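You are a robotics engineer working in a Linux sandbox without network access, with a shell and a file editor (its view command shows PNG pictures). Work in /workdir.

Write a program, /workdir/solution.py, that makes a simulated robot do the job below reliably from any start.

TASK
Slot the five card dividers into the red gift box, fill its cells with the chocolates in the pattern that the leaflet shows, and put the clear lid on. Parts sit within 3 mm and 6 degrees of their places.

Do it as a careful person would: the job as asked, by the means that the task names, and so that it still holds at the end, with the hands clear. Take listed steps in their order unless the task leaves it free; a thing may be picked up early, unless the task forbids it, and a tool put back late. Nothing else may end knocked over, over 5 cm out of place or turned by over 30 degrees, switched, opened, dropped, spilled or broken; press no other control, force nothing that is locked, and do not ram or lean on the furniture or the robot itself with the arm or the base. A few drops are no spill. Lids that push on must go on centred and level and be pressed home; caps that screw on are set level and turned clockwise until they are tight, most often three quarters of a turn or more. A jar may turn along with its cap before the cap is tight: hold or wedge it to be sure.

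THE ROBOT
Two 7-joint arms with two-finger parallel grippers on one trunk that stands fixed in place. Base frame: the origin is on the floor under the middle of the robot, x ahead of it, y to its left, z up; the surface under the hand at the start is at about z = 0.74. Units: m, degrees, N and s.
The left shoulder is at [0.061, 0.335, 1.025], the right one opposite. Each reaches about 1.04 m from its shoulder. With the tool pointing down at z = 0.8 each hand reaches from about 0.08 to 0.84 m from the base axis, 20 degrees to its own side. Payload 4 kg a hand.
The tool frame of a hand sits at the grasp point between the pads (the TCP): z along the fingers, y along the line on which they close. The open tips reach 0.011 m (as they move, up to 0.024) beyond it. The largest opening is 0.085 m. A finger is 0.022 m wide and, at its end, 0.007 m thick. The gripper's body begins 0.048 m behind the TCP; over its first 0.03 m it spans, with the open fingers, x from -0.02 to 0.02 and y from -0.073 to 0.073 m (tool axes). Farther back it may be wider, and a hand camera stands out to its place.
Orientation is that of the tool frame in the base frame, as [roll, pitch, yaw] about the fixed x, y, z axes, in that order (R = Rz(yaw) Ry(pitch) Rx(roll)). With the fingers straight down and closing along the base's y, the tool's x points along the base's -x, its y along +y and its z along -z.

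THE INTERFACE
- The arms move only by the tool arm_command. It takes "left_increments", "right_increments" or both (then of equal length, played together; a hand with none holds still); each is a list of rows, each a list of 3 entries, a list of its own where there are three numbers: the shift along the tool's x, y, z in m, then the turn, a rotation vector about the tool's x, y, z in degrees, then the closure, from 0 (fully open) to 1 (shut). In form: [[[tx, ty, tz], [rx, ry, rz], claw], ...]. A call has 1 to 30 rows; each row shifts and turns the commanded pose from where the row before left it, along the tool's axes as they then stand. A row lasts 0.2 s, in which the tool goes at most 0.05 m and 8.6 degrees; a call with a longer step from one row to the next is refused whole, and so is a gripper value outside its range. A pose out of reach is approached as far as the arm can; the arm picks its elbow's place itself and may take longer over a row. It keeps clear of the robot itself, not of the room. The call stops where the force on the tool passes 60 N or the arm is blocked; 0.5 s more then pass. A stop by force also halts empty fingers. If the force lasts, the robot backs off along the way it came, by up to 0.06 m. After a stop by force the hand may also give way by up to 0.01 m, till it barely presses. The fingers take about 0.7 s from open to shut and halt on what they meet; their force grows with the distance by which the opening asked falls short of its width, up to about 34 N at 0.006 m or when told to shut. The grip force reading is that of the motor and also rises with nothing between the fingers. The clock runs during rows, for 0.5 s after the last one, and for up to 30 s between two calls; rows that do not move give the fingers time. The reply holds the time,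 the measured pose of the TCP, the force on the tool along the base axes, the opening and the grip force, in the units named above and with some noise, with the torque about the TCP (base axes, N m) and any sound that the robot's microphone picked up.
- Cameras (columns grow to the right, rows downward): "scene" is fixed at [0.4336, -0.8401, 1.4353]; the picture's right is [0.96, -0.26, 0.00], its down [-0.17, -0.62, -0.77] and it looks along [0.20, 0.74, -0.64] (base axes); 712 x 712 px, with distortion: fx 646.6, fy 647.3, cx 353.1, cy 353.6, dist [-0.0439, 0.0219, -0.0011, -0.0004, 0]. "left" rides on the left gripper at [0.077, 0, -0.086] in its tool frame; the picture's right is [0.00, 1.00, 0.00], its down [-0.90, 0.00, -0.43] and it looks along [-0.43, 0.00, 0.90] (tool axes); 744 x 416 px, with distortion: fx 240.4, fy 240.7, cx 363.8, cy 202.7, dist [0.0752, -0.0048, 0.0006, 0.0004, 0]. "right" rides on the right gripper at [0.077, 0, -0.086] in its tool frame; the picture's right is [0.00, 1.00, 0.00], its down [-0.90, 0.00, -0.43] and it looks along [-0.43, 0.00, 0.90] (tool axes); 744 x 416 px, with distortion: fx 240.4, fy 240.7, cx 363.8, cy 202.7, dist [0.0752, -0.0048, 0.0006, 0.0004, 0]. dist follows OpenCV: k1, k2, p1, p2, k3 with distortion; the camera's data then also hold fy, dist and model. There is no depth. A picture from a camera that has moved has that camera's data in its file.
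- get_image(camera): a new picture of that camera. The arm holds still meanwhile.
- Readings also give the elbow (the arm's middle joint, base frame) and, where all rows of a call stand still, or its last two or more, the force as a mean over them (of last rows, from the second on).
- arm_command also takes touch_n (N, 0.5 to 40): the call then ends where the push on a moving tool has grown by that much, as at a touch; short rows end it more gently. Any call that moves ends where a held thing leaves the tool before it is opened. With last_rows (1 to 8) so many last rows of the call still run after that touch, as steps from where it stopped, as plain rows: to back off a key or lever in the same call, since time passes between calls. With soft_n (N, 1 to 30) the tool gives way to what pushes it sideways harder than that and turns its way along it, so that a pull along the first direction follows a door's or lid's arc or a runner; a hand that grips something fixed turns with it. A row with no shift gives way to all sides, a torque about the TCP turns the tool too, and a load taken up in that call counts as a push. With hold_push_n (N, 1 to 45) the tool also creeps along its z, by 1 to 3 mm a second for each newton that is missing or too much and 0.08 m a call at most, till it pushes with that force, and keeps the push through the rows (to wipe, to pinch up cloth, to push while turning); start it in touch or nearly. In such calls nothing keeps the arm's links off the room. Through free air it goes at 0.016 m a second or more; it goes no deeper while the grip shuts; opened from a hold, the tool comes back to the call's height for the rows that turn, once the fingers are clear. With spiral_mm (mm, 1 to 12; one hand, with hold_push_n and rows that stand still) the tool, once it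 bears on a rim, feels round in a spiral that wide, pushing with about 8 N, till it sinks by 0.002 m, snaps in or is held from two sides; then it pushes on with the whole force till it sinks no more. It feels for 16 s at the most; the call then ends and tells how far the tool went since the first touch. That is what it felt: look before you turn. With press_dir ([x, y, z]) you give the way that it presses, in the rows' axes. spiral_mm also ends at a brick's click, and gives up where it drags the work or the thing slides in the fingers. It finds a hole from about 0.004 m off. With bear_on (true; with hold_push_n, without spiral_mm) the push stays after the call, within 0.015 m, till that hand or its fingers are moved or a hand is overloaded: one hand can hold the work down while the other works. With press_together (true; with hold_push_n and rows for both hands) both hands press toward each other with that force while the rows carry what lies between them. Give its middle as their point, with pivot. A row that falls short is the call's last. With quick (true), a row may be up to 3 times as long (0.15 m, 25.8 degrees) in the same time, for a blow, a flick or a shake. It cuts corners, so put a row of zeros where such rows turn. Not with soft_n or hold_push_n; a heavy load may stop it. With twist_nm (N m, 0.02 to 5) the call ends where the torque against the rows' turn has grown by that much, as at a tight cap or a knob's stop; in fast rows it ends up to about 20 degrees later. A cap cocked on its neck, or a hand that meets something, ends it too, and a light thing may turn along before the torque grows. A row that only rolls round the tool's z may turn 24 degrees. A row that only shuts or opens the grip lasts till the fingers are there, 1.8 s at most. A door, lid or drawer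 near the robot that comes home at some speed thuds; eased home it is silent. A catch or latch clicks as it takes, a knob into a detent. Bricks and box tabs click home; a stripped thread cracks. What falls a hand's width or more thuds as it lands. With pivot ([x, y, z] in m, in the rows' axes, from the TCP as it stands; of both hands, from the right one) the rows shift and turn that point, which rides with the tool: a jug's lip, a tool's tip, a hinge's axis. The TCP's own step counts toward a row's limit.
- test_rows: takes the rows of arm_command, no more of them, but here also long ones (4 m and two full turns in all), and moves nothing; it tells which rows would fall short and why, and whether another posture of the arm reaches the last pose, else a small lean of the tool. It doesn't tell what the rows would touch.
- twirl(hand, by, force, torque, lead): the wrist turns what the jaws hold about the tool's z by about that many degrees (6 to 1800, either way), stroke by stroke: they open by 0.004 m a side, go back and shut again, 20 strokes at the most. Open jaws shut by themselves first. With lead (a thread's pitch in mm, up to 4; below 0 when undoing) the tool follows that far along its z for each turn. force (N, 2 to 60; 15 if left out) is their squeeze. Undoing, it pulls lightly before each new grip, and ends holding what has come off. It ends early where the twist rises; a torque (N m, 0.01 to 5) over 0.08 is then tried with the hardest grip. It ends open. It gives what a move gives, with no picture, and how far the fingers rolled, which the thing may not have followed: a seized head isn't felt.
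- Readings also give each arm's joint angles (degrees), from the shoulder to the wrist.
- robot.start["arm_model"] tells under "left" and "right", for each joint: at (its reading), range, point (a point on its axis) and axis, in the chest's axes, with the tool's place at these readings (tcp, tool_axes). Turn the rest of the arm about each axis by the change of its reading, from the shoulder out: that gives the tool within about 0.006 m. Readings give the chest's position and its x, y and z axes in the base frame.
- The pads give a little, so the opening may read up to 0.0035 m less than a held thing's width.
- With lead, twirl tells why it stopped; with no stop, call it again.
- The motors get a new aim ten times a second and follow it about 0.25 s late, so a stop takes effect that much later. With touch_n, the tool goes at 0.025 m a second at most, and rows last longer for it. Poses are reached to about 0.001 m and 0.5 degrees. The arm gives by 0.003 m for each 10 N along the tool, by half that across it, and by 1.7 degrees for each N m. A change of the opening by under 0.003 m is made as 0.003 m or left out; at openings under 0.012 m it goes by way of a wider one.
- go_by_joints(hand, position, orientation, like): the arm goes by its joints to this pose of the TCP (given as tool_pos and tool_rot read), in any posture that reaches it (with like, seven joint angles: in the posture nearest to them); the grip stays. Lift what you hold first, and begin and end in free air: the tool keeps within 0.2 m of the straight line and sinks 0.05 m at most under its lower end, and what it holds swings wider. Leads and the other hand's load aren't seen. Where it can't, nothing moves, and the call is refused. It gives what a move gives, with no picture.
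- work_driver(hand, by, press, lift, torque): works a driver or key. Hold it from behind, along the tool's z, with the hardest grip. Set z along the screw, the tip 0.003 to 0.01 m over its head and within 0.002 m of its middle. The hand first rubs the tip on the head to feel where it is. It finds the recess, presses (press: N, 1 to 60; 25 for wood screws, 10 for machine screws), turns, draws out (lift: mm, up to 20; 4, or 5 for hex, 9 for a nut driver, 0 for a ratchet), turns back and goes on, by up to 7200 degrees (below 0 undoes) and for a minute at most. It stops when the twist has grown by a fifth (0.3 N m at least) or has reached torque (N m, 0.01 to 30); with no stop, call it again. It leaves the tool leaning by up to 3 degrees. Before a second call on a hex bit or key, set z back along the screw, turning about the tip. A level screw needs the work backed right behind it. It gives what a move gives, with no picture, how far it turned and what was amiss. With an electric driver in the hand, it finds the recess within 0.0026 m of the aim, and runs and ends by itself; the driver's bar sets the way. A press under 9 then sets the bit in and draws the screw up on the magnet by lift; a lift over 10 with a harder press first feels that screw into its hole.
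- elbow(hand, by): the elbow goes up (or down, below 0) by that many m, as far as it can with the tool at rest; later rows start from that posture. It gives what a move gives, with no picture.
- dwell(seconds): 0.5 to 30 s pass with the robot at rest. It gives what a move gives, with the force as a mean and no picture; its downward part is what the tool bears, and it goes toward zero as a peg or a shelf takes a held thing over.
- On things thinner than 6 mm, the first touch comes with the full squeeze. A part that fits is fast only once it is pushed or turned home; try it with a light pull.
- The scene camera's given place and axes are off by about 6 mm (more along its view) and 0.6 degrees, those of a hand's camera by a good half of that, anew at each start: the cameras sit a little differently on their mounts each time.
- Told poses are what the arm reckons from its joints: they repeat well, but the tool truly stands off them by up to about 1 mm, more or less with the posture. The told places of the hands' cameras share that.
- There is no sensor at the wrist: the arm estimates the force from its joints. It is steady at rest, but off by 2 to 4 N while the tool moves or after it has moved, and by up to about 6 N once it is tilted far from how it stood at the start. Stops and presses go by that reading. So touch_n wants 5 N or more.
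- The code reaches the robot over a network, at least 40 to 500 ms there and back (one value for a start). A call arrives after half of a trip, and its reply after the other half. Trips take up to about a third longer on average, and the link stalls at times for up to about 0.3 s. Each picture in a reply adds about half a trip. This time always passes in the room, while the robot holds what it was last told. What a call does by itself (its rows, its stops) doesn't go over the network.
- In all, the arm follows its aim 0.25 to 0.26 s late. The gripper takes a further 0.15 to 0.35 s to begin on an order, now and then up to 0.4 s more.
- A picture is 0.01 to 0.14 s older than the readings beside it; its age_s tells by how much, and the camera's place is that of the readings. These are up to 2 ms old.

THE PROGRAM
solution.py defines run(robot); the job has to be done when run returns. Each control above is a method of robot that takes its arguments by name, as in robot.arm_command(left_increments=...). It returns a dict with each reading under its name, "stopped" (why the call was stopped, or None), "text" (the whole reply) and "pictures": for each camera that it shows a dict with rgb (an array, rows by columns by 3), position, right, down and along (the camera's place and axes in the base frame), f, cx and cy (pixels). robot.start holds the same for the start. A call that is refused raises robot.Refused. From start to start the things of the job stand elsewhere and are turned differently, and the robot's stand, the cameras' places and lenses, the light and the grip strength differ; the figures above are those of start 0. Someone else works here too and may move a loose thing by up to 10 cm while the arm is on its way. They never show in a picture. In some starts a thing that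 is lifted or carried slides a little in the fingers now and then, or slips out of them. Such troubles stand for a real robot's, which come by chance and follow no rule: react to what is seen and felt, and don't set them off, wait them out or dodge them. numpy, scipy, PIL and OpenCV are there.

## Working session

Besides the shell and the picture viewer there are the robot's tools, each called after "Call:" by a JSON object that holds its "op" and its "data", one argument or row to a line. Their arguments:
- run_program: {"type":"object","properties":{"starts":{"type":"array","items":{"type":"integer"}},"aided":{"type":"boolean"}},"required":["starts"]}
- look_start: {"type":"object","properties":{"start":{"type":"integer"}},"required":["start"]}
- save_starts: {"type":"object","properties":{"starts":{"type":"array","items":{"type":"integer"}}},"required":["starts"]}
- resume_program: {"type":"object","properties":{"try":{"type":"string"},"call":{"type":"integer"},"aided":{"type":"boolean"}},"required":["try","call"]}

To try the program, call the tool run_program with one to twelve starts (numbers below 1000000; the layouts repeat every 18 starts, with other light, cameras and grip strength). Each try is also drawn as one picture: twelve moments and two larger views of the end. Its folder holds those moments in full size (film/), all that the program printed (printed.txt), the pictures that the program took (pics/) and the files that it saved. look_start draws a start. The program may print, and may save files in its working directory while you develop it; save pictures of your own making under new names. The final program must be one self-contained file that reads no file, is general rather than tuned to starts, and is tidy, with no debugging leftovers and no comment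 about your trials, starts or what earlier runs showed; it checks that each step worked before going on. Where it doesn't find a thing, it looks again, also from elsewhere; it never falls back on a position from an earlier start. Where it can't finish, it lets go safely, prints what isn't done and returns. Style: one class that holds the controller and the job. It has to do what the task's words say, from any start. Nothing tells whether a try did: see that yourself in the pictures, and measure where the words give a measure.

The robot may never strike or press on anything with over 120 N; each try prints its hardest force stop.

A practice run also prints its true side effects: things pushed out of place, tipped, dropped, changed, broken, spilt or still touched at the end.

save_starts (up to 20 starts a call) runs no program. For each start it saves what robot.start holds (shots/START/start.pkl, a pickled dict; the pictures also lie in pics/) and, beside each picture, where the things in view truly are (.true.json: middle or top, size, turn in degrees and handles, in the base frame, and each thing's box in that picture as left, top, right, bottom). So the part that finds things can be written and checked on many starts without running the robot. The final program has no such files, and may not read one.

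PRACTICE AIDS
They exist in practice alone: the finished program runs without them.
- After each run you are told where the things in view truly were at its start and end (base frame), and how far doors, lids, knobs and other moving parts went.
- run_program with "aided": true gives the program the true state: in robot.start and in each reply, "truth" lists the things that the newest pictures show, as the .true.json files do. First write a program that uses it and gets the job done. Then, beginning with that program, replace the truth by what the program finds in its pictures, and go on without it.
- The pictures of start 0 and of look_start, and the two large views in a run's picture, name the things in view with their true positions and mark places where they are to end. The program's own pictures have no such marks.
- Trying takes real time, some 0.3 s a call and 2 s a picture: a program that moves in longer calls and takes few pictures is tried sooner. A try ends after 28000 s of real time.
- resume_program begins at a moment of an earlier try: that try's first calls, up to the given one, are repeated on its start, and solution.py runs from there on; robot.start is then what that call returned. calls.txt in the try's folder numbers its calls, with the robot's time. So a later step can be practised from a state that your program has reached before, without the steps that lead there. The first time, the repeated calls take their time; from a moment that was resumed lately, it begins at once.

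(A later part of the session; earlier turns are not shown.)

```bash
cd /workdir; sed -n 1,420p src/h_job.py
```

```text
# ---------------------------------------------------------------- the job

HOVER = TABLE + 0.10
PARK = {'left': (0.28, 0.44, 1.02, 200, 0), 'right': (0.28, -0.52, 1.02, -200, 0)}
SURVEY = {'left': [(0.40, 0.15, 1.02, 10, 0), (0.55, 0.08, 1.02, 0, 0), (0.66, 0.28, 1.02, 20, 5)],
          'right': [(0.40, -0.18, 1.02, -10, 0), (0.55, -0.2, 1.02, -15, 0), (0.66, -0.2, 1.0, -15, 10)]}
READING = [(0.70, y, z, -20, 25) for y, z in ((-0.32, 0.95), (-0.45, 0.95), (-0.2, 0.95), (-0.32, 1.0))]
PINCH, WIDE = 0.026, 0.044    # the opening on a chocolate, and on the way down to it
SQUEEZE = 0.022    # the opening asked for: it holds every kind, and dents none
TIPS_UNDER_MIDDLE = {'dark': 0.003, 'pink': 0.004, 'white': 0.005, 'gold': 0.003}
PLAY = 0.003    # between each finger and a chocolate that they straddle
MEETING = {'left': (0.6, -0.08, 0.93), 'right': (0.6, 0.08, 0.93)}    # where this hand passes a divider on


class GiftBoxJob:
    """Drives one arm at a time through the job, and looks before and after every step."""

    def __init__(self, robot):
        self.robot = robot
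        self.reading = robot.start
        self.hand = 'right'
        self.claw = {hand: 0.0 for hand in SIDE}
        self.mount = {}
        self.surveys = {}
        self.tried = []    # places that have been dealt with since the surveys were made
        self.box = self.leaflet = None
        self.rest = None    # where the last divider or the lid was taken from
        self.lost_at = None    # where a thing last left the fingers
        self.seated = []
        self.pushes = [0] * len(CELLS)
        self.to_do = ['the dividers', 'the chocolates', 'the lid']

    # ------------------------------------------------------------ moving

    def command(self, rows, **options):
        """Plays the rows on the working hand; tells why they were stopped, if they were."""
        for first in range(0, len(rows), 30):
            self.reading = self.robot.arm_command(**{self.hand + '_increments': rows[first:first + 30]}, **options)
            if 'held thing' in (self.reading['stopped'] or ''):
                self.lost_at = self.read('tool_pos')
            if self.reading['stopped']:
                break
        return self.reading['stopped']

    def read(self, name):
        return np.array(self.reading[f'{self.hand}_{name}'])

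    def axes(self):
        return Rotation.from_euler('xyz', self.read('tool_rot'), degrees=True).as_matrix()

    def pose(self):
        place, axes = self.read('tool_pos'), self.axes()
        roll = self.read('joint angles')[[4, 6]].sum()
        wound = yaw_of(place - SHOULDER[self.hand]) + SIDE[self.hand] * (180 - roll)
        yaw = wound + wrap(yaw_of(axes[:, 1]) - 90 - wound)
        return np.array([*place, yaw, np.degrees(np.arctan2(-axes[2, 0], -axes[2, 2]))])

    def move(self, goal, step=0.045):
        """Goes straight to the goal, also when a slip of the held thing ends a call on the way."""
        for _ in range(3):
            stop = self.command(way_rows(self.hand, self.pose(), self.axes(), goal, self.claw[self.hand], step))
            if not stop:
                return
            if 'held thing' not in stop:
                raise RuntimeError('the arm met something on its way')

    def shift(self, by, step=0.045, **options):
        """Moves by this much in the base frame, without turning."""
        count = int(np.linalg.norm(by) / step) + 1
        row = [(np.array(by) @ self.axes() / count).tolist(), [0, 0, 0], self.claw[self.hand]]
        return self.command([row] * count, **options)

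    def rise(self):
        for _ in range(3):
            if self.pose()[2] > HOVER - 0.012 or not self.shift(UP * (HOVER - self.pose()[2]), step=0.02):
                return

    def by_joints(self, place, orientation, like):
        """Goes to a pose in the posture nearest to these joint angles; false if the arm cannot."""
        with suppress(self.robot.Refused):
            self.reading = self.robot.go_by_joints(hand=self.hand, position=list(place), like=np.float64(like).tolist(),
                                                   orientation=np.float64(orientation).tolist())
            return not self.reading['stopped']
        return False

    def unflip(self):
        """Brings a wrist that is flipped over, high above the table, back to its usual posture."""
        self.by_joints([0.45, 0.25 * SIDE[self.hand], 1.0], [180, 0, 0], [0, 35, 0, 90, 0, 55, 0])

    def travel(self, goal):
        """Goes to the goal by way of a height at which nothing is in the way."""
        if self.read('joint angles')[5] < 0 and abs(goal[4]) < 25 and self.pose()[2] > HOVER - 0.015:
            self.move(np.array([0.45, 0.05 * SIDE[self.hand], 1.0, self.pose()[3], 0]))
            self.unflip()
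        if np.linalg.norm((goal - self.pose())[:2]) > 0.012 or np.abs(goal - self.pose())[3:].max() > 12:
            self.rise()
            self.move(raised(goal, HOVER))
            if goal[2] >= HOVER:
                return
        self.move(goal)

    def reach_over(self, pose, height):
        """Goes to this height over a pose, as exactly as may be; false if the arm does not get there."""
        goal = raised(pose, pose[2] + height)
        for _ in range(4):
            miss = abs(goal - self.pose())
            if miss[:2].max() < 0.00055 and miss[2] < 0.003 and miss[3:].max() < 0.35:
                return True
            self.travel(goal)
        miss = abs(goal - self.pose())
        return miss[:3].max() < 0.004 and miss[3:].max() < 3

    def lower(self, z, force=6, step=0.004):
        """Goes down to z; true if a touch stops the hand first. An early touch has to be felt twice."""
        for _ in range(2):
            stop = self.shift(UP * (z - self.pose()[2]), step=step, touch_n=force)
            if self.pose()[2] < z + 0.005:
                break
        return bool(stop)

    def jaws(self, opening):
        claw = float(np.clip(1 - opening / FULL_OPENING, 0, 1))
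        if claw != self.claw[self.hand]:
            self.claw[self.hand] = claw
            self.command([[[0, 0, 0], [0, 0, 0], claw]])

    def holds(self, width):
        squeezing = self.read('opening') > FULL_OPENING * (1 - self.claw[self.hand]) + 0.001
        return squeezing and max(width - 0.006, width / 2) < self.read('opening') < min(width + 0.008, 1.9 * width)

    def park(self):
        self.travel(np.array(PARK[self.hand], float))

    def use(self, hand):
        """Makes this the working hand, with the other out of its way and its camera calibrated."""
        if hand != self.hand:
            self.park()
            self.hand = hand
        if hand not in self.mount:
            self.calibrate()

    # ------------------------------------------------------------ looking

    def look(self, pose=None):
        if pose is not None:
            self.travel(np.array(pose, float))
        picture = self.robot.get_image(camera=self.hand)['pictures'][self.hand]
        return make_view(picture, self.read('tool_pos'), self.axes(), self.read('opening'),
                         self.mount.get(self.hand, np.zeros(6)))

    def survey(self, offset=0.0):
        """Takes new pictures of the working hand's side of the table."""
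        self.surveys[self.hand] = [self.look(np.add(pose, [offset, offset, 0, 0, 0])) for pose in SURVEY[self.hand]]
        self.tried = [place for place in self.tried if place[1] * SIDE[self.hand] < -0.1]
        return self.surveys[self.hand]

    def overview(self):
        return [view for views in self.surveys.values() for view in views]

    def search(self, spot, side, hint):
        """Yields the hint, then what spot(views) finds; surveys anew, from elsewhere, when that runs out."""
        if hint is not None:
            yield hint
        for hand, offset in ((None, 0), (side, 0.02), (OTHER[side], 0.02), (side, -0.05)):
            if hand:
                self.use(hand)
                self.jaws(FULL_OPENING)
                self.survey(offset)
            for place in spot(self.overview()):
                known = any(np.linalg.norm(place[:2] - old[:2]) < 0.016 for old in self.tried)
                if not (known or self.leaflet and behind_sheet(self.leaflet, place[:3])):
                    self.tried.append(place[:3])
                    yield place

    def calibrate(self):
        """Finds the box, and from three views of it how the working hand's camera sits on its mount."""
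        for offset in (0.0, 0.03, -0.05, 0.0):
            box = rough_box(self.survey(offset))
            box = self.box if box is None else box
            if box is None:
                continue
            bearing = yaw_of(box[:3] - SHOULDER[self.hand])
            yaws = bearing + SIDE[self.hand] * np.array([30, 105, 180])
            views = [self.look([*(box[:3] + 0.03 * heading(yaw) + 0.11 * UP), yaw, 0]) for yaw in yaws]
            box, mount = fit_mount(views, box)
            if box is not None:
                self.mount[self.hand] = mount
                self.keep_box(box)
                for view in self.surveys[self.hand]:
                    set_mount(view, mount)
                return
        raise RuntimeError('the box was not found')

    def keep_box(self, box):
        if self.box is not None:
            box[3] = self.box[3] + wrap(box[3] - self.box[3], 180)
        self.box = box

    def see_box(self, view):
        """Brings the box's pose up to date; false if it took more than this picture to find it."""
        box = fit_box(view, self.box)
        if box is not None:
            self.keep_box(box)
            return True
        for offset in (None, 0.0, 0.04):
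            box = rough_box([view] if offset is None else self.survey(offset))
            if box is not None:
                view = self.look(np.array([*box[:2], HOVER, *self.view_of(box[:3])[3:]]))
                box = fit_box(view, box, (20, 12, 6, 3, 2))
            if box is not None:
                self.keep_box(box)
                return False
        raise RuntimeError('the box was lost from sight')

    def approach(self, pose):
        """Stops just above a pose over the box; gives it trued to the box as seen from there, or None."""
        before = self.box
        self.travel(raised(pose, pose[2] + 0.025))
        if not self.see_box(self.look()):
            return None
        error = in_box(self.box, (pose[:3] - before[:3]) @ turned(before[3])) - pose[:3]
        pose = pose + [*error[:2], 0, 0, 0]
        return pose if np.linalg.norm(error) < 0.008 and self.reach_over(pose, 0.025) else None

    def stance(self, point, hand=None):
        """The most upright way to put the fingertips at a point, turning the hand as little as may be."""
        hand = hand or self.hand
        now = self.pose()[3] if hand == self.hand else PARK[hand][3]
        for tilt in sorted(range(-35, 26, 5), key=abs):
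            poses = [reachable(hand, hand_pose(point, now + turn, tilt, PINCH)) for turn in range(0, 360, 15)]
            if poses := [pose for pose in poses if pose is not None]:
                return min(poses, key=lambda pose: abs(pose[3] - now))
        return None

    def view_of(self, point):
        """A pose that has the camera about straight over a point."""
        pose = self.stance(point)
        yaw, tilt = self.pose()[3:] if pose is None else pose[3:]
        camera = tool_axes(yaw, tilt) @ [0.077, 0, -0.086]
        return np.array([*(point - camera * np.clip(1 + tilt / 30, 0, 1))[:2], HOVER, yaw, tilt])

    def read_pattern(self):
        self.use('right')
        self.jaws(FULL_OPENING)
        readings = [read_leaflet(view) for view in self.surveys['right']]
        for pose in READING:
            self.leaflet = read_leaflet(self.look(pose))
            if self.leaflet and any(other and other.pattern == self.leaflet.pattern for other in readings):
                return
            readings.append(self.leaflet)
        raise RuntimeError('the leaflet could not be read')

    # ------------------------------------------------------------ dividers and lid

    def slot_pose(self, bar, slot):
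        x, y, yaw = slot
        return np.append(in_box(self.box, [x, y, bar.seat]), self.box[3] + yaw)

    def bar_grip(self, bar, pose, slot, hands=tuple(SIDE)):
        """The hand and pose that can take a bar from where it stands to its slot with the least lean."""
        goal, grips = self.slot_pose(bar, slot), []
        for hand, tilt, turn in product(hands, range(-36, 31, 3), range(0, 360, 15 if bar is RIBBON else 180)):
            down = UP * (bar.bite - corner_drop(tilt) * (1 if bar is RIBBON else 0.6))
            pick = reachable(hand, hand_pose(pose[:3] - down, pose[3] + turn, tilt, bar.jaws[1]))
            if pick is None:
                continue
            for flip in (0, 180):
                put = reachable(hand, hand_pose(goal[:3] - down, goal[3] + turn + flip, tilt, bar.jaws[1]))
                if put is not None:
                    cost = abs(tilt) + 8 * (hand != self.hand) + abs(wrap(turn, 90)) / 10 + abs(put[3] - pick[3]) / 100
                    grips.append((cost, hand, pick))
        return min(grips, key=lambda grip: grip[0])[1:] if grips else (None, None)

    def take_bar(self, bar, slot, hint):
        """Finds a bar and grips it; gives the hand's pose in the bar's frame, or None."""
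        def spot(views):
            return [pose for pose in rough_bars(views, bar) if bar is RIBBON or beyond(self.box, BOX_OUTSIDE, pose) > 0]

        for pose in self.search(spot, 'left', hint):
            for reach in (0.012, 0.005, 0.005, 0.005):
                hand, grip = self.bar_grip(bar, pose, slot)
                if hand is None:
                    break
                self.use(hand)
                self.jaws(FULL_OPENING)
                view = self.look(backed(grip, bar.stand_off))
                seen = trace_bar(view, bar, pose, reach)
                note('lying', bar.name, seen and seen.pose * [1e3, 1e3, 1e3, 1], seen and seen.whole, seen and seen.excess * 1e3)
                if not seen or seen.whole and abs(seen.excess) > 0.027:
                    break
                if seen.whole and abs(seen.excess) > 0.007:    # it is higher or lower than was thought
                    seen.pose[:3] += (view.eye - seen.pose[:3]) * seen.excess / (bar.length + seen.excess)
                moved, pose = np.linalg.norm((seen.pose - pose)[:3]), seen.pose
                if moved < 0.004 and (hold := self.grip_bar(bar, pose, slot, bar.jaws[0])) is not None:
                    self.rest = pose
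                    return hold
        return None

    def grip_bar(self, bar, pose, slot, opening):
        """Closes on the bar at this pose; gives the hand's pose in the bar's frame, or None."""
        grip = self.bar_grip(bar, pose, slot, [self.hand])[1]
        if grip is None:
            return None
        self.jaws(opening)
        if self.reach_over(grip, 0.025) and self.lower(grip[2]):
            note('touch', (self.pose()[2] - grip[2]) * 1e3)
            self.shift(UP * 0.002)
        if self.pose()[2] < grip[2] + 0.005:
            self.jaws(0)
            note('bite', bar.name, self.read('opening') * 1e3, grip)
            if self.holds(bar.jaws[1]):
                return np.append((self.pose()[:3] - pose[:3]) @ turned(pose[3]), self.pose()[3:] - [pose[3], 0])
            self.jaws(opening)
        self.shift(UP * 0.06)
        return None

    def without_seated(self, views):
        """The pictures, with the dividers that are in their slots left out."""
        for view, (bar, slot) in product(views, self.seated):
            corners = product((-bar.length / 2, bar.length / 2), (-0.003, 0.003), (-bar.depth, 0.001))
            hide(view, in_box(self.slot_pose(bar, slot), list(corners)))
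        return views

    def take_stray(self, bar, slot, offset):
        """Picks up a divider that has fallen; gives the hand's pose in its frame, or None."""
        self.jaws(FULL_OPENING)
        for pose in rough_strays(self.without_seated(self.survey(offset)), bar, self.lost_at):
            hand, over = self.bar_grip(bar, pose, slot)
            if hand is None:
                continue
            self.use(hand)
            self.jaws(FULL_OPENING)
            views = [self.look(backed(over, 0.085) + [*(side * heading(over[3] + 90)), 0, 0])
                     for side in (0.06, 0, -0.06)]
            card = fit_stray(self.without_seated(views), bar, pose)
            if card:
                self.lost_at = card.middle
                return (self.take_by_faces if abs(card.top[2]) > 0.6 else self.take_by_edges)(bar, slot, card)
        return None

    def take_by_faces(self, bar, slot, card):
        """Grips a divider that stands askew; the fingers right it, but its slope stays."""
        upper, slope = card.top * np.sign(card.top[2]), np.degrees(np.arcsin(card.along[2]))
        for along in np.array([0, 0.36, -0.36]) * bar.length:
            place = card.middle + along * card.along + upper * [0.25, 0.25, 0.5] * bar.depth
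            opening = bar.jaws[0] + np.linalg.norm(upper[:2]) * bar.depth
            hold = self.grip_bar(bar, np.append(place, yaw_of(card.along)), slot, opening)
            if hold is None:
                continue
            if card.top[2] < 0:    # it is upside down, and is tipped over to be taken by its edges
                self.jaws(bar.jaws[0])
                self.shift(0.016 * self.axes()[:, 1], step=0.004, touch_n=6)
                return None
            hold[:3] = Rotation.from_euler('y', slope, degrees=True).apply(hold[:3])
            hold += [along, 0, -bar.depth * (1 - upper[2]), 0, -slope * heading(hold[3])[0]]
            return hold
        return None

    def pinch(self, bar, grip, width):
        """Closes on the edges of a flat divider; true if the ground kept the fingertips from going round them."""
        self.jaws(bar.depth + 0.008)
        touched = self.reach_over(grip, 0.03) and self.lower(grip[2], step=0.002)
        shallow = touched or self.pose()[2] > grip[2] + 0.0015
        note('edge height', (self.pose()[2] - grip[2]) * 1e3, grip, shallow)
        if self.pose()[2] < grip[2] + 0.008 + corner_drop(grip[4]):
            if shallow:    # the fingertips have to bear on the ground, or they climb on the card
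                self.shift(-0.003 * UP)
            self.jaws(width + 0.002)
            self.jaws(width - 0.0018)
            note('edges', self.read('opening') * 1e3, self.read('grasp_force'))
        if not self.holds(width):
            self.jaws(bar.depth + 0.008)
        return shallow

    def take_by_edges(self, bar, slot, card):
        """Grips a divider that lies flat by its edges, near an end, and passes it to the other hand."""
        arm, width, grips = bar.length / 2 - 0.014, bar.depth * np.linalg.norm(card.top[:2]), []
        for hand, way in product(SIDE, (card.along, -card.along)):
            tips = card.middle - way * arm - UP * (0.005 + abs(card.top[2]) * bar.depth / 2)
            poses = [reachable(hand, hand_pose(tips, yaw_of(way), tilt, width))
                     for tilt in sorted(range(-30, 31, 3), key=abs)]
            if self.bar_grip(bar, np.array([*MEETING[hand], 50 * SIDE[hand]]), slot, [OTHER[hand]])[0]:
                grips += [(hand, pose) for pose in poses if pose is not None][:1]
        for hand, grip in sorted(grips, key=lambda grip: abs(grip[1][4]) + 8 * (grip[0] != self.hand)):
            self.use(hand)
            shallow = self.pinch(bar, grip, width)
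            if not self.holds(width):
                continue
            on_rack = hand_pose(np.array([-arm - 0.012, 0, -0.009]), 0, grip[4], width)
            rest = self.carry_pose(self.rest, on_rack) if shallow and self.rest is not None else None
            if rest is not None:    # its end stands out over the rack, where the fingertips can go round it
                self.lost_at, side = self.rest, np.sign(card.top @ heading(grip[3] + 90))
                self.put_back(bar, on_rack)
                card = SimpleNamespace(middle=self.rest[:3] - 0.012 * heading(rest[3]) - 0.009 * UP,
                                       along=heading(rest[3]), top=side * heading(rest[3] + 90))
                self.pinch(bar, rest - [0, 0, 0.005, 0, 0], bar.depth)
            return self.hand_over(bar, slot, card) if self.holds(width) else None
        return None

    def hand_over(self, bar, slot, card):
        """Holds the divider that is gripped by its edges out upright, and takes it with the other hand."""
        giver, pick, hold = self.hand, self.pose(), None
        middle, along, top = np.array([card.middle - pick[:3], card.along, card.top]) @ self.axes()
        bearing, roll = yaw_of(MEETING[giver] - SHOULDER[giver]), 90 * np.sign(top[1])
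        self.travel(reachable(giver, np.array([0.45, 0.05 * SIDE[giver], 1.0, bearing - roll, 0])))
        posture = [-bearing * SIDE[giver], 59, 0, 119, 0, -88, -roll * SIDE[giver]]
        if self.by_joints(MEETING[giver], [roll, 0, bearing + roll], posture) and self.holds(bar.depth):
            place = self.read('tool_pos') + self.axes() @ middle + UP * bar.depth / 2
            pose, self.hand = np.append(place, yaw_of(self.axes() @ along)), OTHER[giver]
            note('meeting', pose, self.reading[giver + '_joint angles'], self.reading[giver + '_elbow'])
            hold = self.grip_bar(bar, pose, slot, 0.03)
            self.hand = giver
            if hold is not None:
                self.jaws(0.035)
                self.shift(-0.04 * heading(bearing))
            self.hand = OTHER[giver]
            self.shift(0.25 * heading(90 * SIDE[self.hand]))
            self.hand = giver
        self.unflip()
        if hold is not None:
```

```bash
cd /workdir; sed -n 420,810p src/h_job.py
```

```text
        if hold is not None:
            self.use(OTHER[giver])
        elif self.holds(bar.depth) and self.reach_over(pick, 0.025):
            self.lower(pick[2])
            self.jaws(bar.depth + 0.008)
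        return hold

    def carry_pose(self, goal, hold):
        """The hand's pose that has the held bar at the goal, either way round; None if out of reach."""
        poses = [reachable(self.hand, np.array([*in_box(end, hold[:3]), end[3] + hold[3], hold[4]]), 0.012)
                 for end in (goal, goal + [0, 0, 0, 180])]
        now = self.pose()[3]
        return min((pose for pose in poses if pose is not None), key=lambda pose: abs(pose[3] - now), default=None)

    def line_up(self, bar, slot, hold, nudge):
        """Brings the held bar just over its slot; gives the hand's height when it is home, or None."""
        for looks in range(7):
            goal = self.slot_pose(bar, slot)
            home = self.carry_pose(np.append(in_box(goal, nudge), goal[3]), hold)
            if home is None:
                return None
            miss = abs(raised(home, home[2] + 0.03) - self.pose())
            if not (self.reach_over(home, 0.03) and self.holds(bar.jaws[1])):
                return None
            if looks and miss[:3].max() < 0.0025 and miss[3] < 1.5:
                return home[2]
            view, hand = self.look(), self.pose()
            frame = np.append(hand[:3] - turned(hand[3] - hold[3]) @ hold[:3], hand[3] - hold[3])
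            seen = trace_bar(view, bar, frame, 0.006)
            note('held', bar.name, seen and (seen.pose - frame) * [1e3, 1e3, 1e3, 1], seen and seen.whole, seen and seen.excess * 1e3)
            if seen:
                hold[:3], hold[3] = (hand[:3] - seen.pose[:3]) @ turned(seen.pose[3]), hand[3] - seen.pose[3]
            self.see_box(view)
        return None

    def slot_in(self, bar, slot, hold):
        """Lowers the held bar into its slot and lets it go there; false if it will not go in."""
        for aside in (0, 0.0012, -0.0012):
            home = self.line_up(bar, slot, hold, (0, aside, 0))
            if home is None:
                return False
            for slide in (0, 0.002, -0.004):    # an end that has come down on the rim is eased off it
                if slide:
                    self.shift(UP * 0.006)
                    self.shift(slide * heading(self.slot_pose(bar, slot)[3]), step=0.002)
                self.lower(home + bar.stop)
                note('seat', bar.name, (self.pose()[2] - home) * 1e3, self.read('ft_force'))
                if self.pose()[2] < home + max(0.0065, bar.stop + 0.0015):
                    if bar is RIBBON:
                        self.lower(home - 0.01, 15, step=0.001)
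                    self.jaws(bar.jaws[0])
                    return True
            self.rise()
        return False

    def press_home(self, bar, slot):
        """Pushes a divider down to its seat with shut fingers; false if it stays high."""
        yaw, tilt = self.pose()[3:]
        pose = hand_pose(self.slot_pose(bar, slot)[:3] + UP * (0.0015 + corner_drop(tilt)), yaw, tilt, 0)
        self.shift(UP * 0.022)
        self.jaws(0)
        if self.reach_over(pose, 0.022):
            self.lower(pose[2])
        note('pressed', bar.name, (self.pose()[2] - pose[2]) * 1e3, self.read('ft_force'))
        return self.pose()[2] < pose[2] + 0.002

    def put_back(self, bar, hold):
        rest = None if self.rest is None else self.carry_pose(self.rest, hold)
        if rest is None or not self.reach_over(rest, 0.03):
            raise RuntimeError(f'the {bar.name} could be neither fitted nor put back')
        self.lower(rest[2] - 0.003)
        self.jaws(max(bar.jaws[0], self.read('opening') + 0.008))
        self.rise()

    def bar_in_place(self, bar, slot):
        """Looks at a slot from above; gives whether its bar sits well, and where a bar is seen there."""
        self.rise()
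        self.jaws(FULL_OPENING)
        view = self.look()
        if bar is not RIBBON and not self.see_box(view):    # a lid that is on hides the box's outline
            view = self.look(raised(self.stance(self.slot_pose(bar, slot)[:3]), HOVER))
        goal = self.slot_pose(bar, slot)
        seen = trace_bar(view, bar, goal, 0.008)
        note('after', bar.name, seen and np.append((seen.pose - goal)[:3] @ turned(goal[3]) * 1e3, (seen.pose - goal)[3]), seen and seen.whole, seen and seen.excess * 1e3)
        if seen is None:
            return False, None
        miss = abs(seen.pose - goal) / (2 if bar is RIBBON else 1)    # the box may slide with the pressed lid
        return miss[:2].max() < 0.0035 and miss[3] < 3 and seen.excess < 0.007, seen.pose

    def fit_bar(self, bar, slot):
        """Takes a bar and puts it into its slot, until it is seen to sit there."""
        hint = self.lost_at = None
        for attempt in range(12):
            self.rise()
            if self.lost_at is None or bar is RIBBON or attempt == 6:
                hold = self.take_bar(bar, slot, hint)
            else:
                hold = self.take_stray(bar, slot, 0.02 * (attempt % 3 - 1))
            hint = None
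            if hold is None:
                self.lost_at = self.box if self.lost_at is None else self.lost_at
                continue
            self.lost_at = self.slot_pose(bar, slot)
            placed = self.slot_in(bar, slot, hold)
            if not placed and self.holds(bar.jaws[1]):
                self.put_back(bar, hold)
                hint = self.lost_at = self.rest
                continue
            down = placed and (bar is RIBBON or self.press_home(bar, slot))
            sits, hint = self.bar_in_place(bar, slot)
            if sits and down:
                self.seated.append((bar, slot))
                return
            if hint is not None:
                self.lost_at = hint
        raise RuntimeError(f'the {bar.name} could not be fitted')

    # ------------------------------------------------------------ chocolates

    def lid(self):
        poses = [pose for pose in rough_bars(self.overview(), RIBBON)
                 if beyond(self.box, BOX_FLANGE, pose) > 0.03 and not behind_sheet(self.leaflet, pose[:3])]
        return poses[0] if poses else None

    def hand_for(self, *points):
        """The hand that gets to all these points with the least lean."""
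        def cost(hand):
            poses = [self.stance(point, hand) for point in points]
            leans = [60 if pose is None else abs(pose[4]) for pose in poses]
            return max(leans) + 40 * (poses[0] is None) + 8 * (hand != self.hand)
        return min(SIDE, key=cost)

    def examine(self, kind, point):
        """The chocolate at about this point, from three close pictures; None if there is none."""
        pose = self.stance(point)
        if pose is None:
            return None
        self.jaws(FULL_OPENING)
        views = [self.look(self.view_of(point))]
        pose = backed(pose, HOVER - pose[2])
        views += [self.look(pose + [*(side * heading(pose[3] + 90)), 0, 0]) for side in (0.045, -0.045)]
        chocolate = fit_chocolate(views, kind, point)
        chocolate.views = views
        note('examine', kind, point, chocolate.middle * 1e3, chocolate.axis, chocolate.score)
        on_table = abs(chocolate.middle[2] - TABLE - 0.02) < 0.02 and beyond(self.box, BOX_OUTSIDE, chocolate.middle) > 0.01
        return chocolate if on_table and chocolate.score > LEAST_SCORE[kind] else None

    def find_chocolate(self, kind, cell, hint):
        def spot(views):
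            lid = self.lid()
            return [found.middle for found in rough_chocolates(views) if found.kind == kind
                    and beyond(self.box, BOX_OUTSIDE, found.middle) > 0.003
                    and (lid is None or beyond(lid, LID_SIZE, found.middle) > 0)]

        for point in self.search(spot, 'right', hint):
            self.use(self.hand_for(point, cell))
            if chocolate := self.examine(kind, point):
                return chocolate
        raise LookupError(f'no more {kind} chocolates were found')

    def over_cell(self, cell, tilt, held):
        """The pose from which a chocolate, held at this point of the tool, drops into the cell."""
        now, poses = self.pose()[3], []
        for turn in range(0, 360, 15):
            axes = tool_axes(self.box[3] + turn, tilt)
            z = TABLE + BOX_RIM + 0.0012 - tip_reach(PINCH) * axes[2, 2] + corner_drop(tilt)
            pose = reachable(self.hand, np.array([*(cell - axes @ held)[:2], z, self.box[3] + turn, tilt]))
            if pose is not None:
                poses.append((abs(wrap(turn - 45, 90)) + abs(pose[3] - now) / 12, pose))
        return min(poses, key=lambda found: found[0])[1] if poses else None

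    def chocolate_grip(self, chocolate, cell):
        """The pose to take a chocolate in, and the tilt to set it down in if it cannot go straight to its cell."""
        middle, axis, now = chocolate.middle, chocolate.axis, self.pose()[3]
        under = TIPS_UNDER_MIDDLE[chocolate.kind]
        room = room_plan(chocolate.views, middle[2] - under, self.lid())
        upright, grips = axis[2] > np.cos(np.radians(20)), []
        for tilt in range(-35, 26, 5) if upright else range(-60, 31, 5):
            direct = upright and abs(tilt) <= 20 and self.over_cell(cell, tilt, UP * 0.02) is not None
            for yaw in yaw_of(axis) + np.arange(0, 360, 10):
                axes = tool_axes(yaw, tilt)
                pose = reachable(self.hand, hand_pose(middle + under * axes[:, 2], yaw, tilt, PINCH))
                if pose is None:
                    continue
                put = np.clip(tilt + np.degrees(np.arctan2(axis @ heading(yaw), axis[2])), -62, 30)
                lean = np.degrees(np.arccos(np.clip((tool_axes(yaw, put) @ axes.T @ axis)[2], -1, 1)))
                cost = abs(tilt) / 10 if direct else 2.5 + (abs(tilt) + abs(put)) / 100 + lean / 20
                if lean > 35:
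                    cost, put = 7 + abs(tilt) / 30, tilt
                cost += 10 * ramp(abs(axis @ axes[:, 1]), 0.3, 0.6)
                cost += 800 * crowding(room, self.leaflet, pose, hand_shape(WIDE), 0.005) + abs(pose[3] - now) / 300
                grips.append((cost, pose, None if direct else put))
        note('grip', *min(grips, key=lambda grip: grip[0]) if grips else '')
        return min(grips, key=lambda grip: grip[0])[1:] if grips else (None, None)

    def take_chocolate(self, chocolate, grip, opening=WIDE):
        """Lifts a chocolate; gives the place of its middle in the tool's frame, or None."""
        self.jaws(opening)
        if self.reach_over(grip, 0.03) and self.lower(grip[2]):
            note('touch', (self.pose()[2] - grip[2]) * 1e3)
            self.shift(UP * 0.002)
        if self.pose()[2] < grip[2] + 0.011:
            self.jaws(SQUEEZE)
        held = (chocolate.middle - self.pose()[:3]) @ self.axes() * [1, 0, 1]
        note('gripped', self.read('opening') * 1e3, held * 1e3)
        if not self.holds(PINCH):
            self.jaws(opening)
        self.rise()
        return held if self.holds(PINCH) else None

    def set_down(self, held, tilt, cell):
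        """Puts the held chocolate on a free spot from which it is easy to get to its cell."""
        room = room_plan(self.overview(), TABLE + 0.005, self.lid())
        spots = np.dstack([PLAN, np.full(room.shape, TABLE + MIDDLE)])[::12, ::12].reshape(-1, 3)
        spots = spots[(room_at(room, spots) > 0.045) & (beyond(self.box, BOX_FLANGE, spots) > 0.05)]
        bringer, now, shape = self.hand_for(cell), self.pose(), hand_shape(WIDE)
        spots = spots[abs(np.linalg.norm((spots - SHOULDER[bringer])[:, :2], axis=1) - 0.5) < 0.17]
        for spot in sorted(spots, key=lambda spot: np.linalg.norm(spot - now[:3]) + np.linalg.norm(spot - cell)):
            poses = [reachable(self.hand, np.array([*(spot - tool_axes(yaw, tilt) @ held), yaw, tilt]))
                     for yaw in range(0, 360, 20)]
            poses = [pose for pose in poses if pose is not None and crowding(room, self.leaflet, pose, shape, 0.02) == 0]
            if not poses:
                continue
            pose = min(poses, key=lambda pose: abs(pose[3] - now[3]))
            view = self.look(backed(pose, 0.09))
            if not self.holds(PINCH):
                return None
            rgb, clear = colours_at(view, spot + lattice(0.024, 0.003, np.eye(3)[:2])[:, None])
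            note('stage', pose, np.sum(clear * (likeness(rgb, 'wood') < 0.5)), clear.mean())
            if np.sum(clear * (likeness(rgb, 'wood') < 0.5)) < 25 and self.reach_over(pose, 0.025):
                if self.lower(pose[2] - 0.006):
                    note('touch', (self.pose()[2] - pose[2]) * 1e3)
                    self.shift(UP * 0.001)
                self.jaws(WIDE)
                self.rise()
                return spot
        raise RuntimeError('there is no free spot to set a chocolate down on')

    def drop_in(self, index, held):
        """Lets the held chocolate go just over its cell, unless something is in the way there."""
        for _ in range(4):
            pose = self.over_cell(in_box(self.box, CELLS[index]), round(self.pose()[4] / 5) * 5, held)
            if pose is None or not self.holds(PINCH):
                return
            pose = self.approach(pose)
            if pose is not None and self.holds(PINCH):
                if self.lower(pose[2]):
                    note('touch', (self.pose()[2] - pose[2]) * 1e3)
                    self.shift(UP * 0.0015)
                if self.pose()[2] < pose[2] + 0.004:
                    note('release', index, (self.pose() - pose) * [1e3, 1e3, 1e3, 1, 1], pose[4])
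                    self.jaws(self.read('opening') + 0.0025)
                    self.jaws(PINCH + 0.007)
                self.rise()
                return

    def bring(self, index, hint):
        """Brings a chocolate to an empty cell; gives where it is if it got only part of the way."""
        cell = in_box(self.box, CELLS[index])
        for _ in range(8):
            chocolate = self.find_chocolate(self.leaflet.pattern[index], cell, hint)
            grip, put = self.chocolate_grip(chocolate, cell)
            held = None if grip is None else self.take_chocolate(chocolate, grip)
            hint = None if grip is None else chocolate.middle
            if held is not None and put is not None:
                hint = self.set_down(held, put, cell)
            elif held is not None:
                self.drop_in(index, held)
                return self.set_down(held, grip[4], cell) if self.holds(PINCH) else None
        return hint

    def crown_pose(self, point, across, opening):
        """The pose with the fingertips just clear of the box about a point, closing along the given yaw."""
        self.use(self.hand_for(point))
        corners = point + np.array(list(product((-1, 1), (-1, 1), [0]))) * [opening / 2 + 0.009, 0.012, 0] @ turned(across).T
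        floor = BOX_RIM if beyond(self.box, BOX_INSIDE, corners).max() > 0 else LONG.seat
        poses = [reachable(self.hand, hand_pose(np.append(point[:2], TABLE + floor + 0.0013 + corner_drop(tilt)),
                                                across + turn, tilt, opening))
                 for tilt in range(-30, 26, 3) for turn in (90, -90)]
        now = self.pose()[3]
        return min((pose for pose in poses if pose is not None),
                   key=lambda pose: abs(pose[4]) + abs(pose[3] - now) / 100, default=None)

    def centre(self, chocolate, cell, extra):
        """Straddles the top of a chocolate and pushes it to the middle of its cell, without a squeeze."""
        way = (cell - chocolate.middle) * [1, 1, 0]
        opening = 2 * (girth(chocolate.kind, BOX_RIM - BOX_FLOOR) + PLAY)
        pose = self.crown_pose(chocolate.middle, yaw_of(way), opening)
        self.jaws(opening)
        if pose is not None and (pose := self.approach(pose)) is not None and not self.lower(pose[2]):
            if abs(self.pose()[2] - pose[2]) > 0.0006:
                self.lower(pose[2])
            gap = self.read('opening')
            tips = self.pose()[:3] + tip_reach(gap) * self.axes()[:, 2]
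            slack = gap / 2 - girth(chocolate.kind, tips[2] - TABLE - BOX_FLOOR)
            end = pose[:3] + way + (slack + extra) * unit(way)
            note('centre', (self.pose() - pose) * [1e3, 1e3, 1e3, 1, 1], pose[4], (tips[2] - TABLE) * 1e3, slack * 1e3, extra * 1e3)
            for _ in range(2):
                if (end - self.pose()[:3]) @ unit(way) > 0.0006:
                    self.shift((end - self.pose()[:3]) * [1, 1, 0], step=0.002)
            note('pushed', (self.pose()[:3] - end) * 1e3, self.read('ft_force'))
        self.rise()

    def take_out(self, chocolate, cell, turn):
        """Lifts a chocolate out of a cell by its top, and gives where it was set down."""
        grip = self.crown_pose(chocolate.middle, self.box[3] + turn, 0.033)
        held = None if grip is None else self.take_chocolate(chocolate, grip - [0, 0, 0.002, 0, 0], 0.033)
        return None if held is None else self.set_down(held, grip[4], cell)

    def look_into(self, index):
        """The middle of a cell's floor, and the chocolate that is seen in it."""
        self.jaws(FULL_OPENING)
        for _ in range(4):
            cell = in_box(self.box, CELLS[index])
            view = self.look(self.view_of(cell))
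            if self.see_box(view) and np.linalg.norm(in_box(self.box, CELLS[index]) - cell) < 0.015:
                cell = in_box(self.box, CELLS[index])
                return cell, cell_content(view, cell)
        raise RuntimeError('the cells could not be seen')

    def fill_cell(self, index):
        """Works on a cell till its chocolate stands in the middle of it; true if it did so already."""
        kind, hint, pushed, extra = self.leaflet.pattern[index], None, np.zeros(3), 0.0
        for steps in range(9):
            cell, content = self.look_into(index)
            note('cell', index, kind, content and (content.kind, content.upright), content and (content.middle - cell)[:2] @ turned(self.box[3])[:2, :2] * 1e3)
            off = None if content is None else (content.middle - cell) * [1, 1, 0]
            if content is None:
                hint = self.bring(index, hint)
            elif content.kind != kind or not content.upright:
                spot = self.take_out(content, cell, 90 * steps)
                hint = spot if content.kind == kind else None
            elif np.linalg.norm(off) > 0.002 + 0.0001 * self.pushes[index] + 0.0004 * (steps == 0):
                extra, pushed = np.clip(extra - 0.6 * off @ pushed, -0.0025, 0.0025), -unit(off)
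                self.pushes[index] += 1
                self.centre(content, cell, extra)
            else:
                return steps == 0
        return False

    def fill_box(self):
        """Goes through the cells until a whole round finds nothing left to do."""
        order = sorted(range(len(CELLS)), key=lambda index: list(BODY).index(self.leaflet.pattern[index]))
        for _ in range(4):
            done, trouble = 0, 'the chocolates would not stay in their places'
            for index in order:
                try:
                    done += self.fill_cell(index)
                except LookupError as missing:    # it may turn up in a wrong cell
                    note('NOTFOUND', str(missing))
                    trouble = str(missing)
            if done == len(CELLS):
                return
        raise RuntimeError(trouble)

    # ------------------------------------------------------------ the whole

    def work(self):
        self.use('left')
        for bar, slot in SLOTS:
            self.fit_bar(bar, slot)
        self.to_do.remove('the dividers')
        self.read_pattern()
        self.fill_box()
        self.to_do.remove('the chocolates')
        self.fit_bar(RIBBON, (0, 0, 90))
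        self.to_do.remove('the lid')
        self.park()

    def let_go(self):
        """Lowers whatever the working hand holds till it rests, opens, and goes clear."""
        if self.holds(float(self.read('opening'))):
            self.lower(TABLE + 0.026)
            self.jaws(self.read('opening') + 0.01)
        self.rise()
        self.park()


def run(robot):
    job = GiftBoxJob(robot)
    try:
        job.work()
    except (RuntimeError, robot.Refused) as trouble:
        print(f"Not done: {', '.join(job.to_do) or 'moving the hand clear'}, because {trouble}.")
        with suppress(RuntimeError, robot.Refused):
            job.let_go()
```

```bash
cd /workdir; cat src/g_plan.py; cat dev/plib.py; cat dev/ev_p.py; cat dev/x_choc.py; cat dev/build.py; ls dev
```

```text
# ---------------------------------------------------------------- what a hand can do
# A hand's pose is (x, y, z, yaw, tilt) of its tool point.

def hand_pose(tips, yaw, tilt, opening):
    """The pose that puts the middle between the fingertips at this point."""
    return np.array([*(tips - tip_reach(opening) * tool_axes(yaw, tilt)[:, 2]), yaw, tilt])


def raised(pose, z):
    return np.array([*pose[:2], max(pose[2], z), *pose[3:]])


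def backed(pose, by):
    """The pose, drawn back along its fingers."""
    return pose - [*(by * tool_axes(*pose[3:])[:, 2]), 0, 0]


def arm_line(hand, pose):
    """From the shoulder to the wrist."""
    return pose[:3] - HAND * tool_axes(*pose[3:])[:, 2] - SHOULDER[hand]


def reachable(hand, pose, stretch=0.0):
    """The pose, with its yaw wound the way the wrist gets there; None if the arm cannot take it."""
    line = arm_line(hand, pose)
    span = np.linalg.norm(line)
    roll = wrap(pose[3] - yaw_of(line) - 180)
    if not 0.34 < span < 0.716 + stretch or not -150 < -roll * SIDE[hand] < 165 or abs(roll) + abs(pose[4]) > 200:
        return None
    along = (UPPER_ARM ** 2 - FOREARM ** 2 + span ** 2) / (2 * span)
    elbow = unit(line) * along + unit(UP - line * line[2] / span ** 2) * np.sqrt(UPPER_ARM ** 2 - along ** 2)
    if unit(line - elbow) @ tool_axes(*pose[3:])[:, 2] < np.cos(np.radians(100)):
        return None
    return np.array([*pose[:3], yaw_of(line) + 180 * SIDE[hand] + roll, pose[4]])


def within_reach(hand, pose):
    """The pose, drawn toward the shoulder or pushed from it as far as the arm needs."""
    line = arm_line(hand, pose)
    level = np.sqrt(np.clip(line @ line, 0.33 ** 2, 0.73 ** 2) - line[2] ** 2)
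    return pose + [*(unit(line[:2]) * level - line[:2]), 0, 0, 0]


def way_rows(hand, start, axes, goal, claw, step):
    """The rows that lead a hand straight to the goal, from a pose at which its axes are these."""
    lag = start - within_reach(hand, start)
    roll = Rotation.from_matrix(tool_axes(*start[3:]).T @ axes).as_rotvec()
    for count in range(1, 400):
        to_go = np.linspace(1, 0, count + 1)
        poses = np.array([within_reach(hand, goal + part * (start - goal)) + part * lag for part in to_go])
        frames = [tool_axes(*pose[3:]) for pose in poses] @ Rotation.from_rotvec(np.outer(to_go, roll)).as_matrix()
        shifts = np.einsum('nij,ni->nj', frames[:-1], np.diff(poses[:, :3], axis=0))
        turns = Rotation.from_matrix(frames[:-1].transpose(0, 2, 1) @ frames[1:]).as_rotvec(degrees=True)
        if (np.linalg.norm(shifts, axis=1).max() < step and np.linalg.norm(turns, axis=1).max() < 8.4
                and abs(goal[3] - start[3]) < 9 * count):
            break
    return [[shift, turn, claw] for shift, turn in zip(shifts.tolist(), turns.tolist())]


def hand_shape(opening):
    """Points on the outside of a hand, in its own frame."""
    tip, gap = tip_reach(opening), opening / 2
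    rings = [(0.011, (gap + 0.001, gap + 0.007), tip), (0.011, (gap + 0.011,), tip - 0.02),
             (0.012, (gap + 0.016,), tip - 0.038), (0.02, (0, 0.035, 0.07), -0.048),
             (0.04, (0, 0.04), -0.09), (0.045, (0, 0.04), -0.13), (0.045, (0, 0.04), -0.17)]
    points = [(sx * x, sy * y, z) for x, ys, z in rings for y in ys for sx in (-1, 0, 1) for sy in (-1, 1)]
    return np.array(points + list(product([0.1], (-0.025, 0, 0.025), (-0.078, -0.11))))


def room_plan(views, z, lid):
    """How far each place at height z is from anything that stands there (below zero inside it)."""
    points = np.dstack([PLAN, np.full(PLAN.shape[:2], z)])
    free = dark = 0
    for view in views:
        rgb, clear = colours_at(view, points)
        free = np.maximum(free, clear * (likeness(rgb, 'wood') + likeness(rgb, 'marble') * (z > TABLE + SLAB + 0.003)))
        dark = np.maximum(dark, cv2.morphologyEx(np.float32(clear * likeness(rgb, 'dark')), cv2.MORPH_OPEN, disc(5)))
    free = cv2.medianBlur(np.uint8((free > 0.5) & (dark < 0.8)), 3)
    if lid is not None:
        free[beyond(lid, LID_SIZE, points) < 0] = 0
    return (cv2.distanceTransform(free, cv2.DIST_L2, 3) - cv2.distanceTransform(1 - free, cv2.DIST_L2, 3)) * PLAN_STEP


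def room_at(room, points):
    return sample(room, ((points[..., :2] - PLAN[0, 0]) / PLAN_STEP).reshape(-1, 1, 2)).reshape(points.shape[:-1])


def crowding(room, leaflet, pose, shape, margin):
    """How far the low parts of a hand come inside the margin round other things, or any into the leaflet."""
    points = shape @ tool_axes(*pose[3:]).T + pose[:3]
    low = points[points[:, 2] < TABLE + CLUTTER]
    along, behind, height = ((points - leaflet.foot[:3]) @ turned(leaflet.foot[3])).T
    into_sheet = (behind - SHEET_LEAN * height + 0.008)[abs(along) < leaflet.half + 0.04]
    lack = np.maximum(margin - room_at(room, low), 0) if len(low) else np.zeros(1)
    return (lack.max() + lack.mean()) / 2 + 5 * into_sheet.max(initial=0)
from lib import *
ps,qs=pickle.load(open('/workdir/v/pset.pkl','rb')); gp,gq=pickle.load(open('/workdir/v/gset.pkl','rb'))
ps=[s for s in ps if s['kind']!='gold' or s['tilt'] is not None]+gp; qs+=gq
for v in [v for s in ps for v in s['views']]+[s['view'] for s in qs]: v.rgb=v.rgb.astype(np.float32); v.clear=v.clear.astype(np.float32)
from plib import *
import multiprocessing as mp,time
cv2.setNumThreads(1)
for s in ps:
    if s['id']=='036/121 263': s['tilt']=0; s['axis']=None
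def cls(t): return 'none' if t is None else 'up' if t<15 else 'lean' if t<60 else 'side' if t<135 else 'down'
def one(i):
    s=ps[i]; NOTES.clear(); c=fit_chocolate(s['views'],s['kind'],s['start']); return c.middle,c.axis,c.score,list(NOTES)
if __name__=='__main__':
    kinds=sys.argv[1].split(','); cap=int(sys.argv[2]); I=[]
    for k in kinds:
        for g in ('up','lean','side','down','none'):
            J=[i for i,s in enumerate(ps) if s['kind']==k and cls(s['tilt'])==g and (s['c'] is None or beyond(s['box'],BOX_OUTSIDE,s['c'])>0)]
            I+=J[::max(1,len(J)//cap)][:cap]
    t=time.time()
    with mp.Pool(2) as P: R=P.map(one,I,1)
    print('%.0fs'%(time.time()-t)); last=None; pickle.dump((I,R),open('/tmp/evp.pkl','wb'))
    for i,(m,a,sc,N) in zip(I,R):
        s=ps[i]; key=(s['kind'],cls(s['tilt']))
        if key!=last: print('\n',*key,end=': '); last=key
        ft=np.degrees(np.arccos(np.clip(a[2],-1,1)))
        if s['tilt'] is None: print('%.2f'%sc,end=' '); continue
        e=np.linalg.norm((m-s['c'])[:2])*1e3; ez=(m-s['c'])[2]*1e3; az=''
        if s['axis'] is not None and key[1]=='side' and abs(wrap(yaw_of(a)-yaw_of(s['axis'])))>30: az='a%d'%wrap(yaw_of(a)-yaw_of(s['axis']))
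        bad=abs(ft-s['tilt'])>28 or sc<LEAST_SCORE[s['kind']] or e>3 or abs(ez)>6 or az
        print('[#%d t%d f%d %s s%.2f e%.0f z%.0f]'%(i,s['tilt'],ft,az,sc,e,ez) if bad else '%.2f'%sc,end=' ')
    print()
def _key(j):
    import sys
    f = sys._getframe(1)
    while f:
        if f.f_code.co_name == 'fill_cell': return f.f_locals['index']
        f = f.f_back
    return 'lid'
INJECT = dict(within=['slot_in', 'drop_in', 'set_down'], width=(0.02, 0.035), key=_key, fuse=(0.01, 0.36), p=0.4, always=['lid'])
job.work()
import glob,sys,re
src='\n\n\n'.join(open(f).read().strip('\n') for f in sorted(glob.glob('/workdir/src/*.py')))+'\n'
if 'final' in sys.argv:
    src=''.join(l for l in src.splitlines(True) if not l.lstrip().startswith('note(') and '#DEV' not in l)
else:
    src+=open('/workdir/dev/debug_tail.py').read()
    r=''
    if 'resume' in sys.argv:
        import pickle,numpy as np
        run,n,code=sys.argv[sys.argv.index('resume')+1:][:3]; L=[e for e in pickle.load(open('/workdir/runs/'+run+'/log.pkl','rb')) if e['n']<=int(n)]
        P=[e for e in L if e['kind']=='pic']; M={e['cam']:e['mount'].tolist() for e in P if e['mount'] is not None}
        r='job.mount={k:np.array(v) for k,v in %r.items()}\njob.box=np.array(%r)\njob.hand=%r\n'%(M,P[-1]['box'].tolist(),P[-1]['cam'])
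        r+='job.reading=job.robot.arm_command(**{job.hand+"_increments":[[[0,0,0],[0,0,0],0.0]]})\n' if 'hold' not in sys.argv else ''
        r+=code.replace(';;','\n')
    if 'code' in sys.argv: r=open(sys.argv[sys.argv.index('code')+1]).read()
    src+='\nRESUME=%r\n'%r
open('/workdir/solution.py','w').write(src); compile(src,'s','exec'); print(len(src.splitlines()),'lines')
base.py
build.py
c1.py
cal1.py
collect2.py
data.py
debug_tail.py
dump.py
e1.py
e2.py
e3.py
e4.py
e5.py
ends.py
ev_p.py
lib.py
lid0.py
mk_cset.py
mk_gset.py
mk_pset.py
mont.py
plib.py
prof.py
rack0.py
rep.py
rep2.py
rep3.py
t1.py
t10.py
t11.py
t12.py
t13.py
t14.py
t15.py
t16.py
t17.py
t18.py
t19.py
t2.py
t20.py
t21.py
t22.py
t23.py
t24.py
t25.py
t26.py
t27.py
t28.py
t29.py
t3.py
t30.py
t4.py
t40.py
t41.py
t5.py
t50.py
t51.py
t52.py
t53.py
t54.py
t55.py
t56.py
t57.py
t58.py
t6.py
t60.py
t61.py
t7.py
t8.py
t9.py
truth.py
vis0.py
x1.txt
x2.py
x3.txt
x_cards.py
x_cards0.py
x_choc.py
x_flip.py
x_gold.py
```

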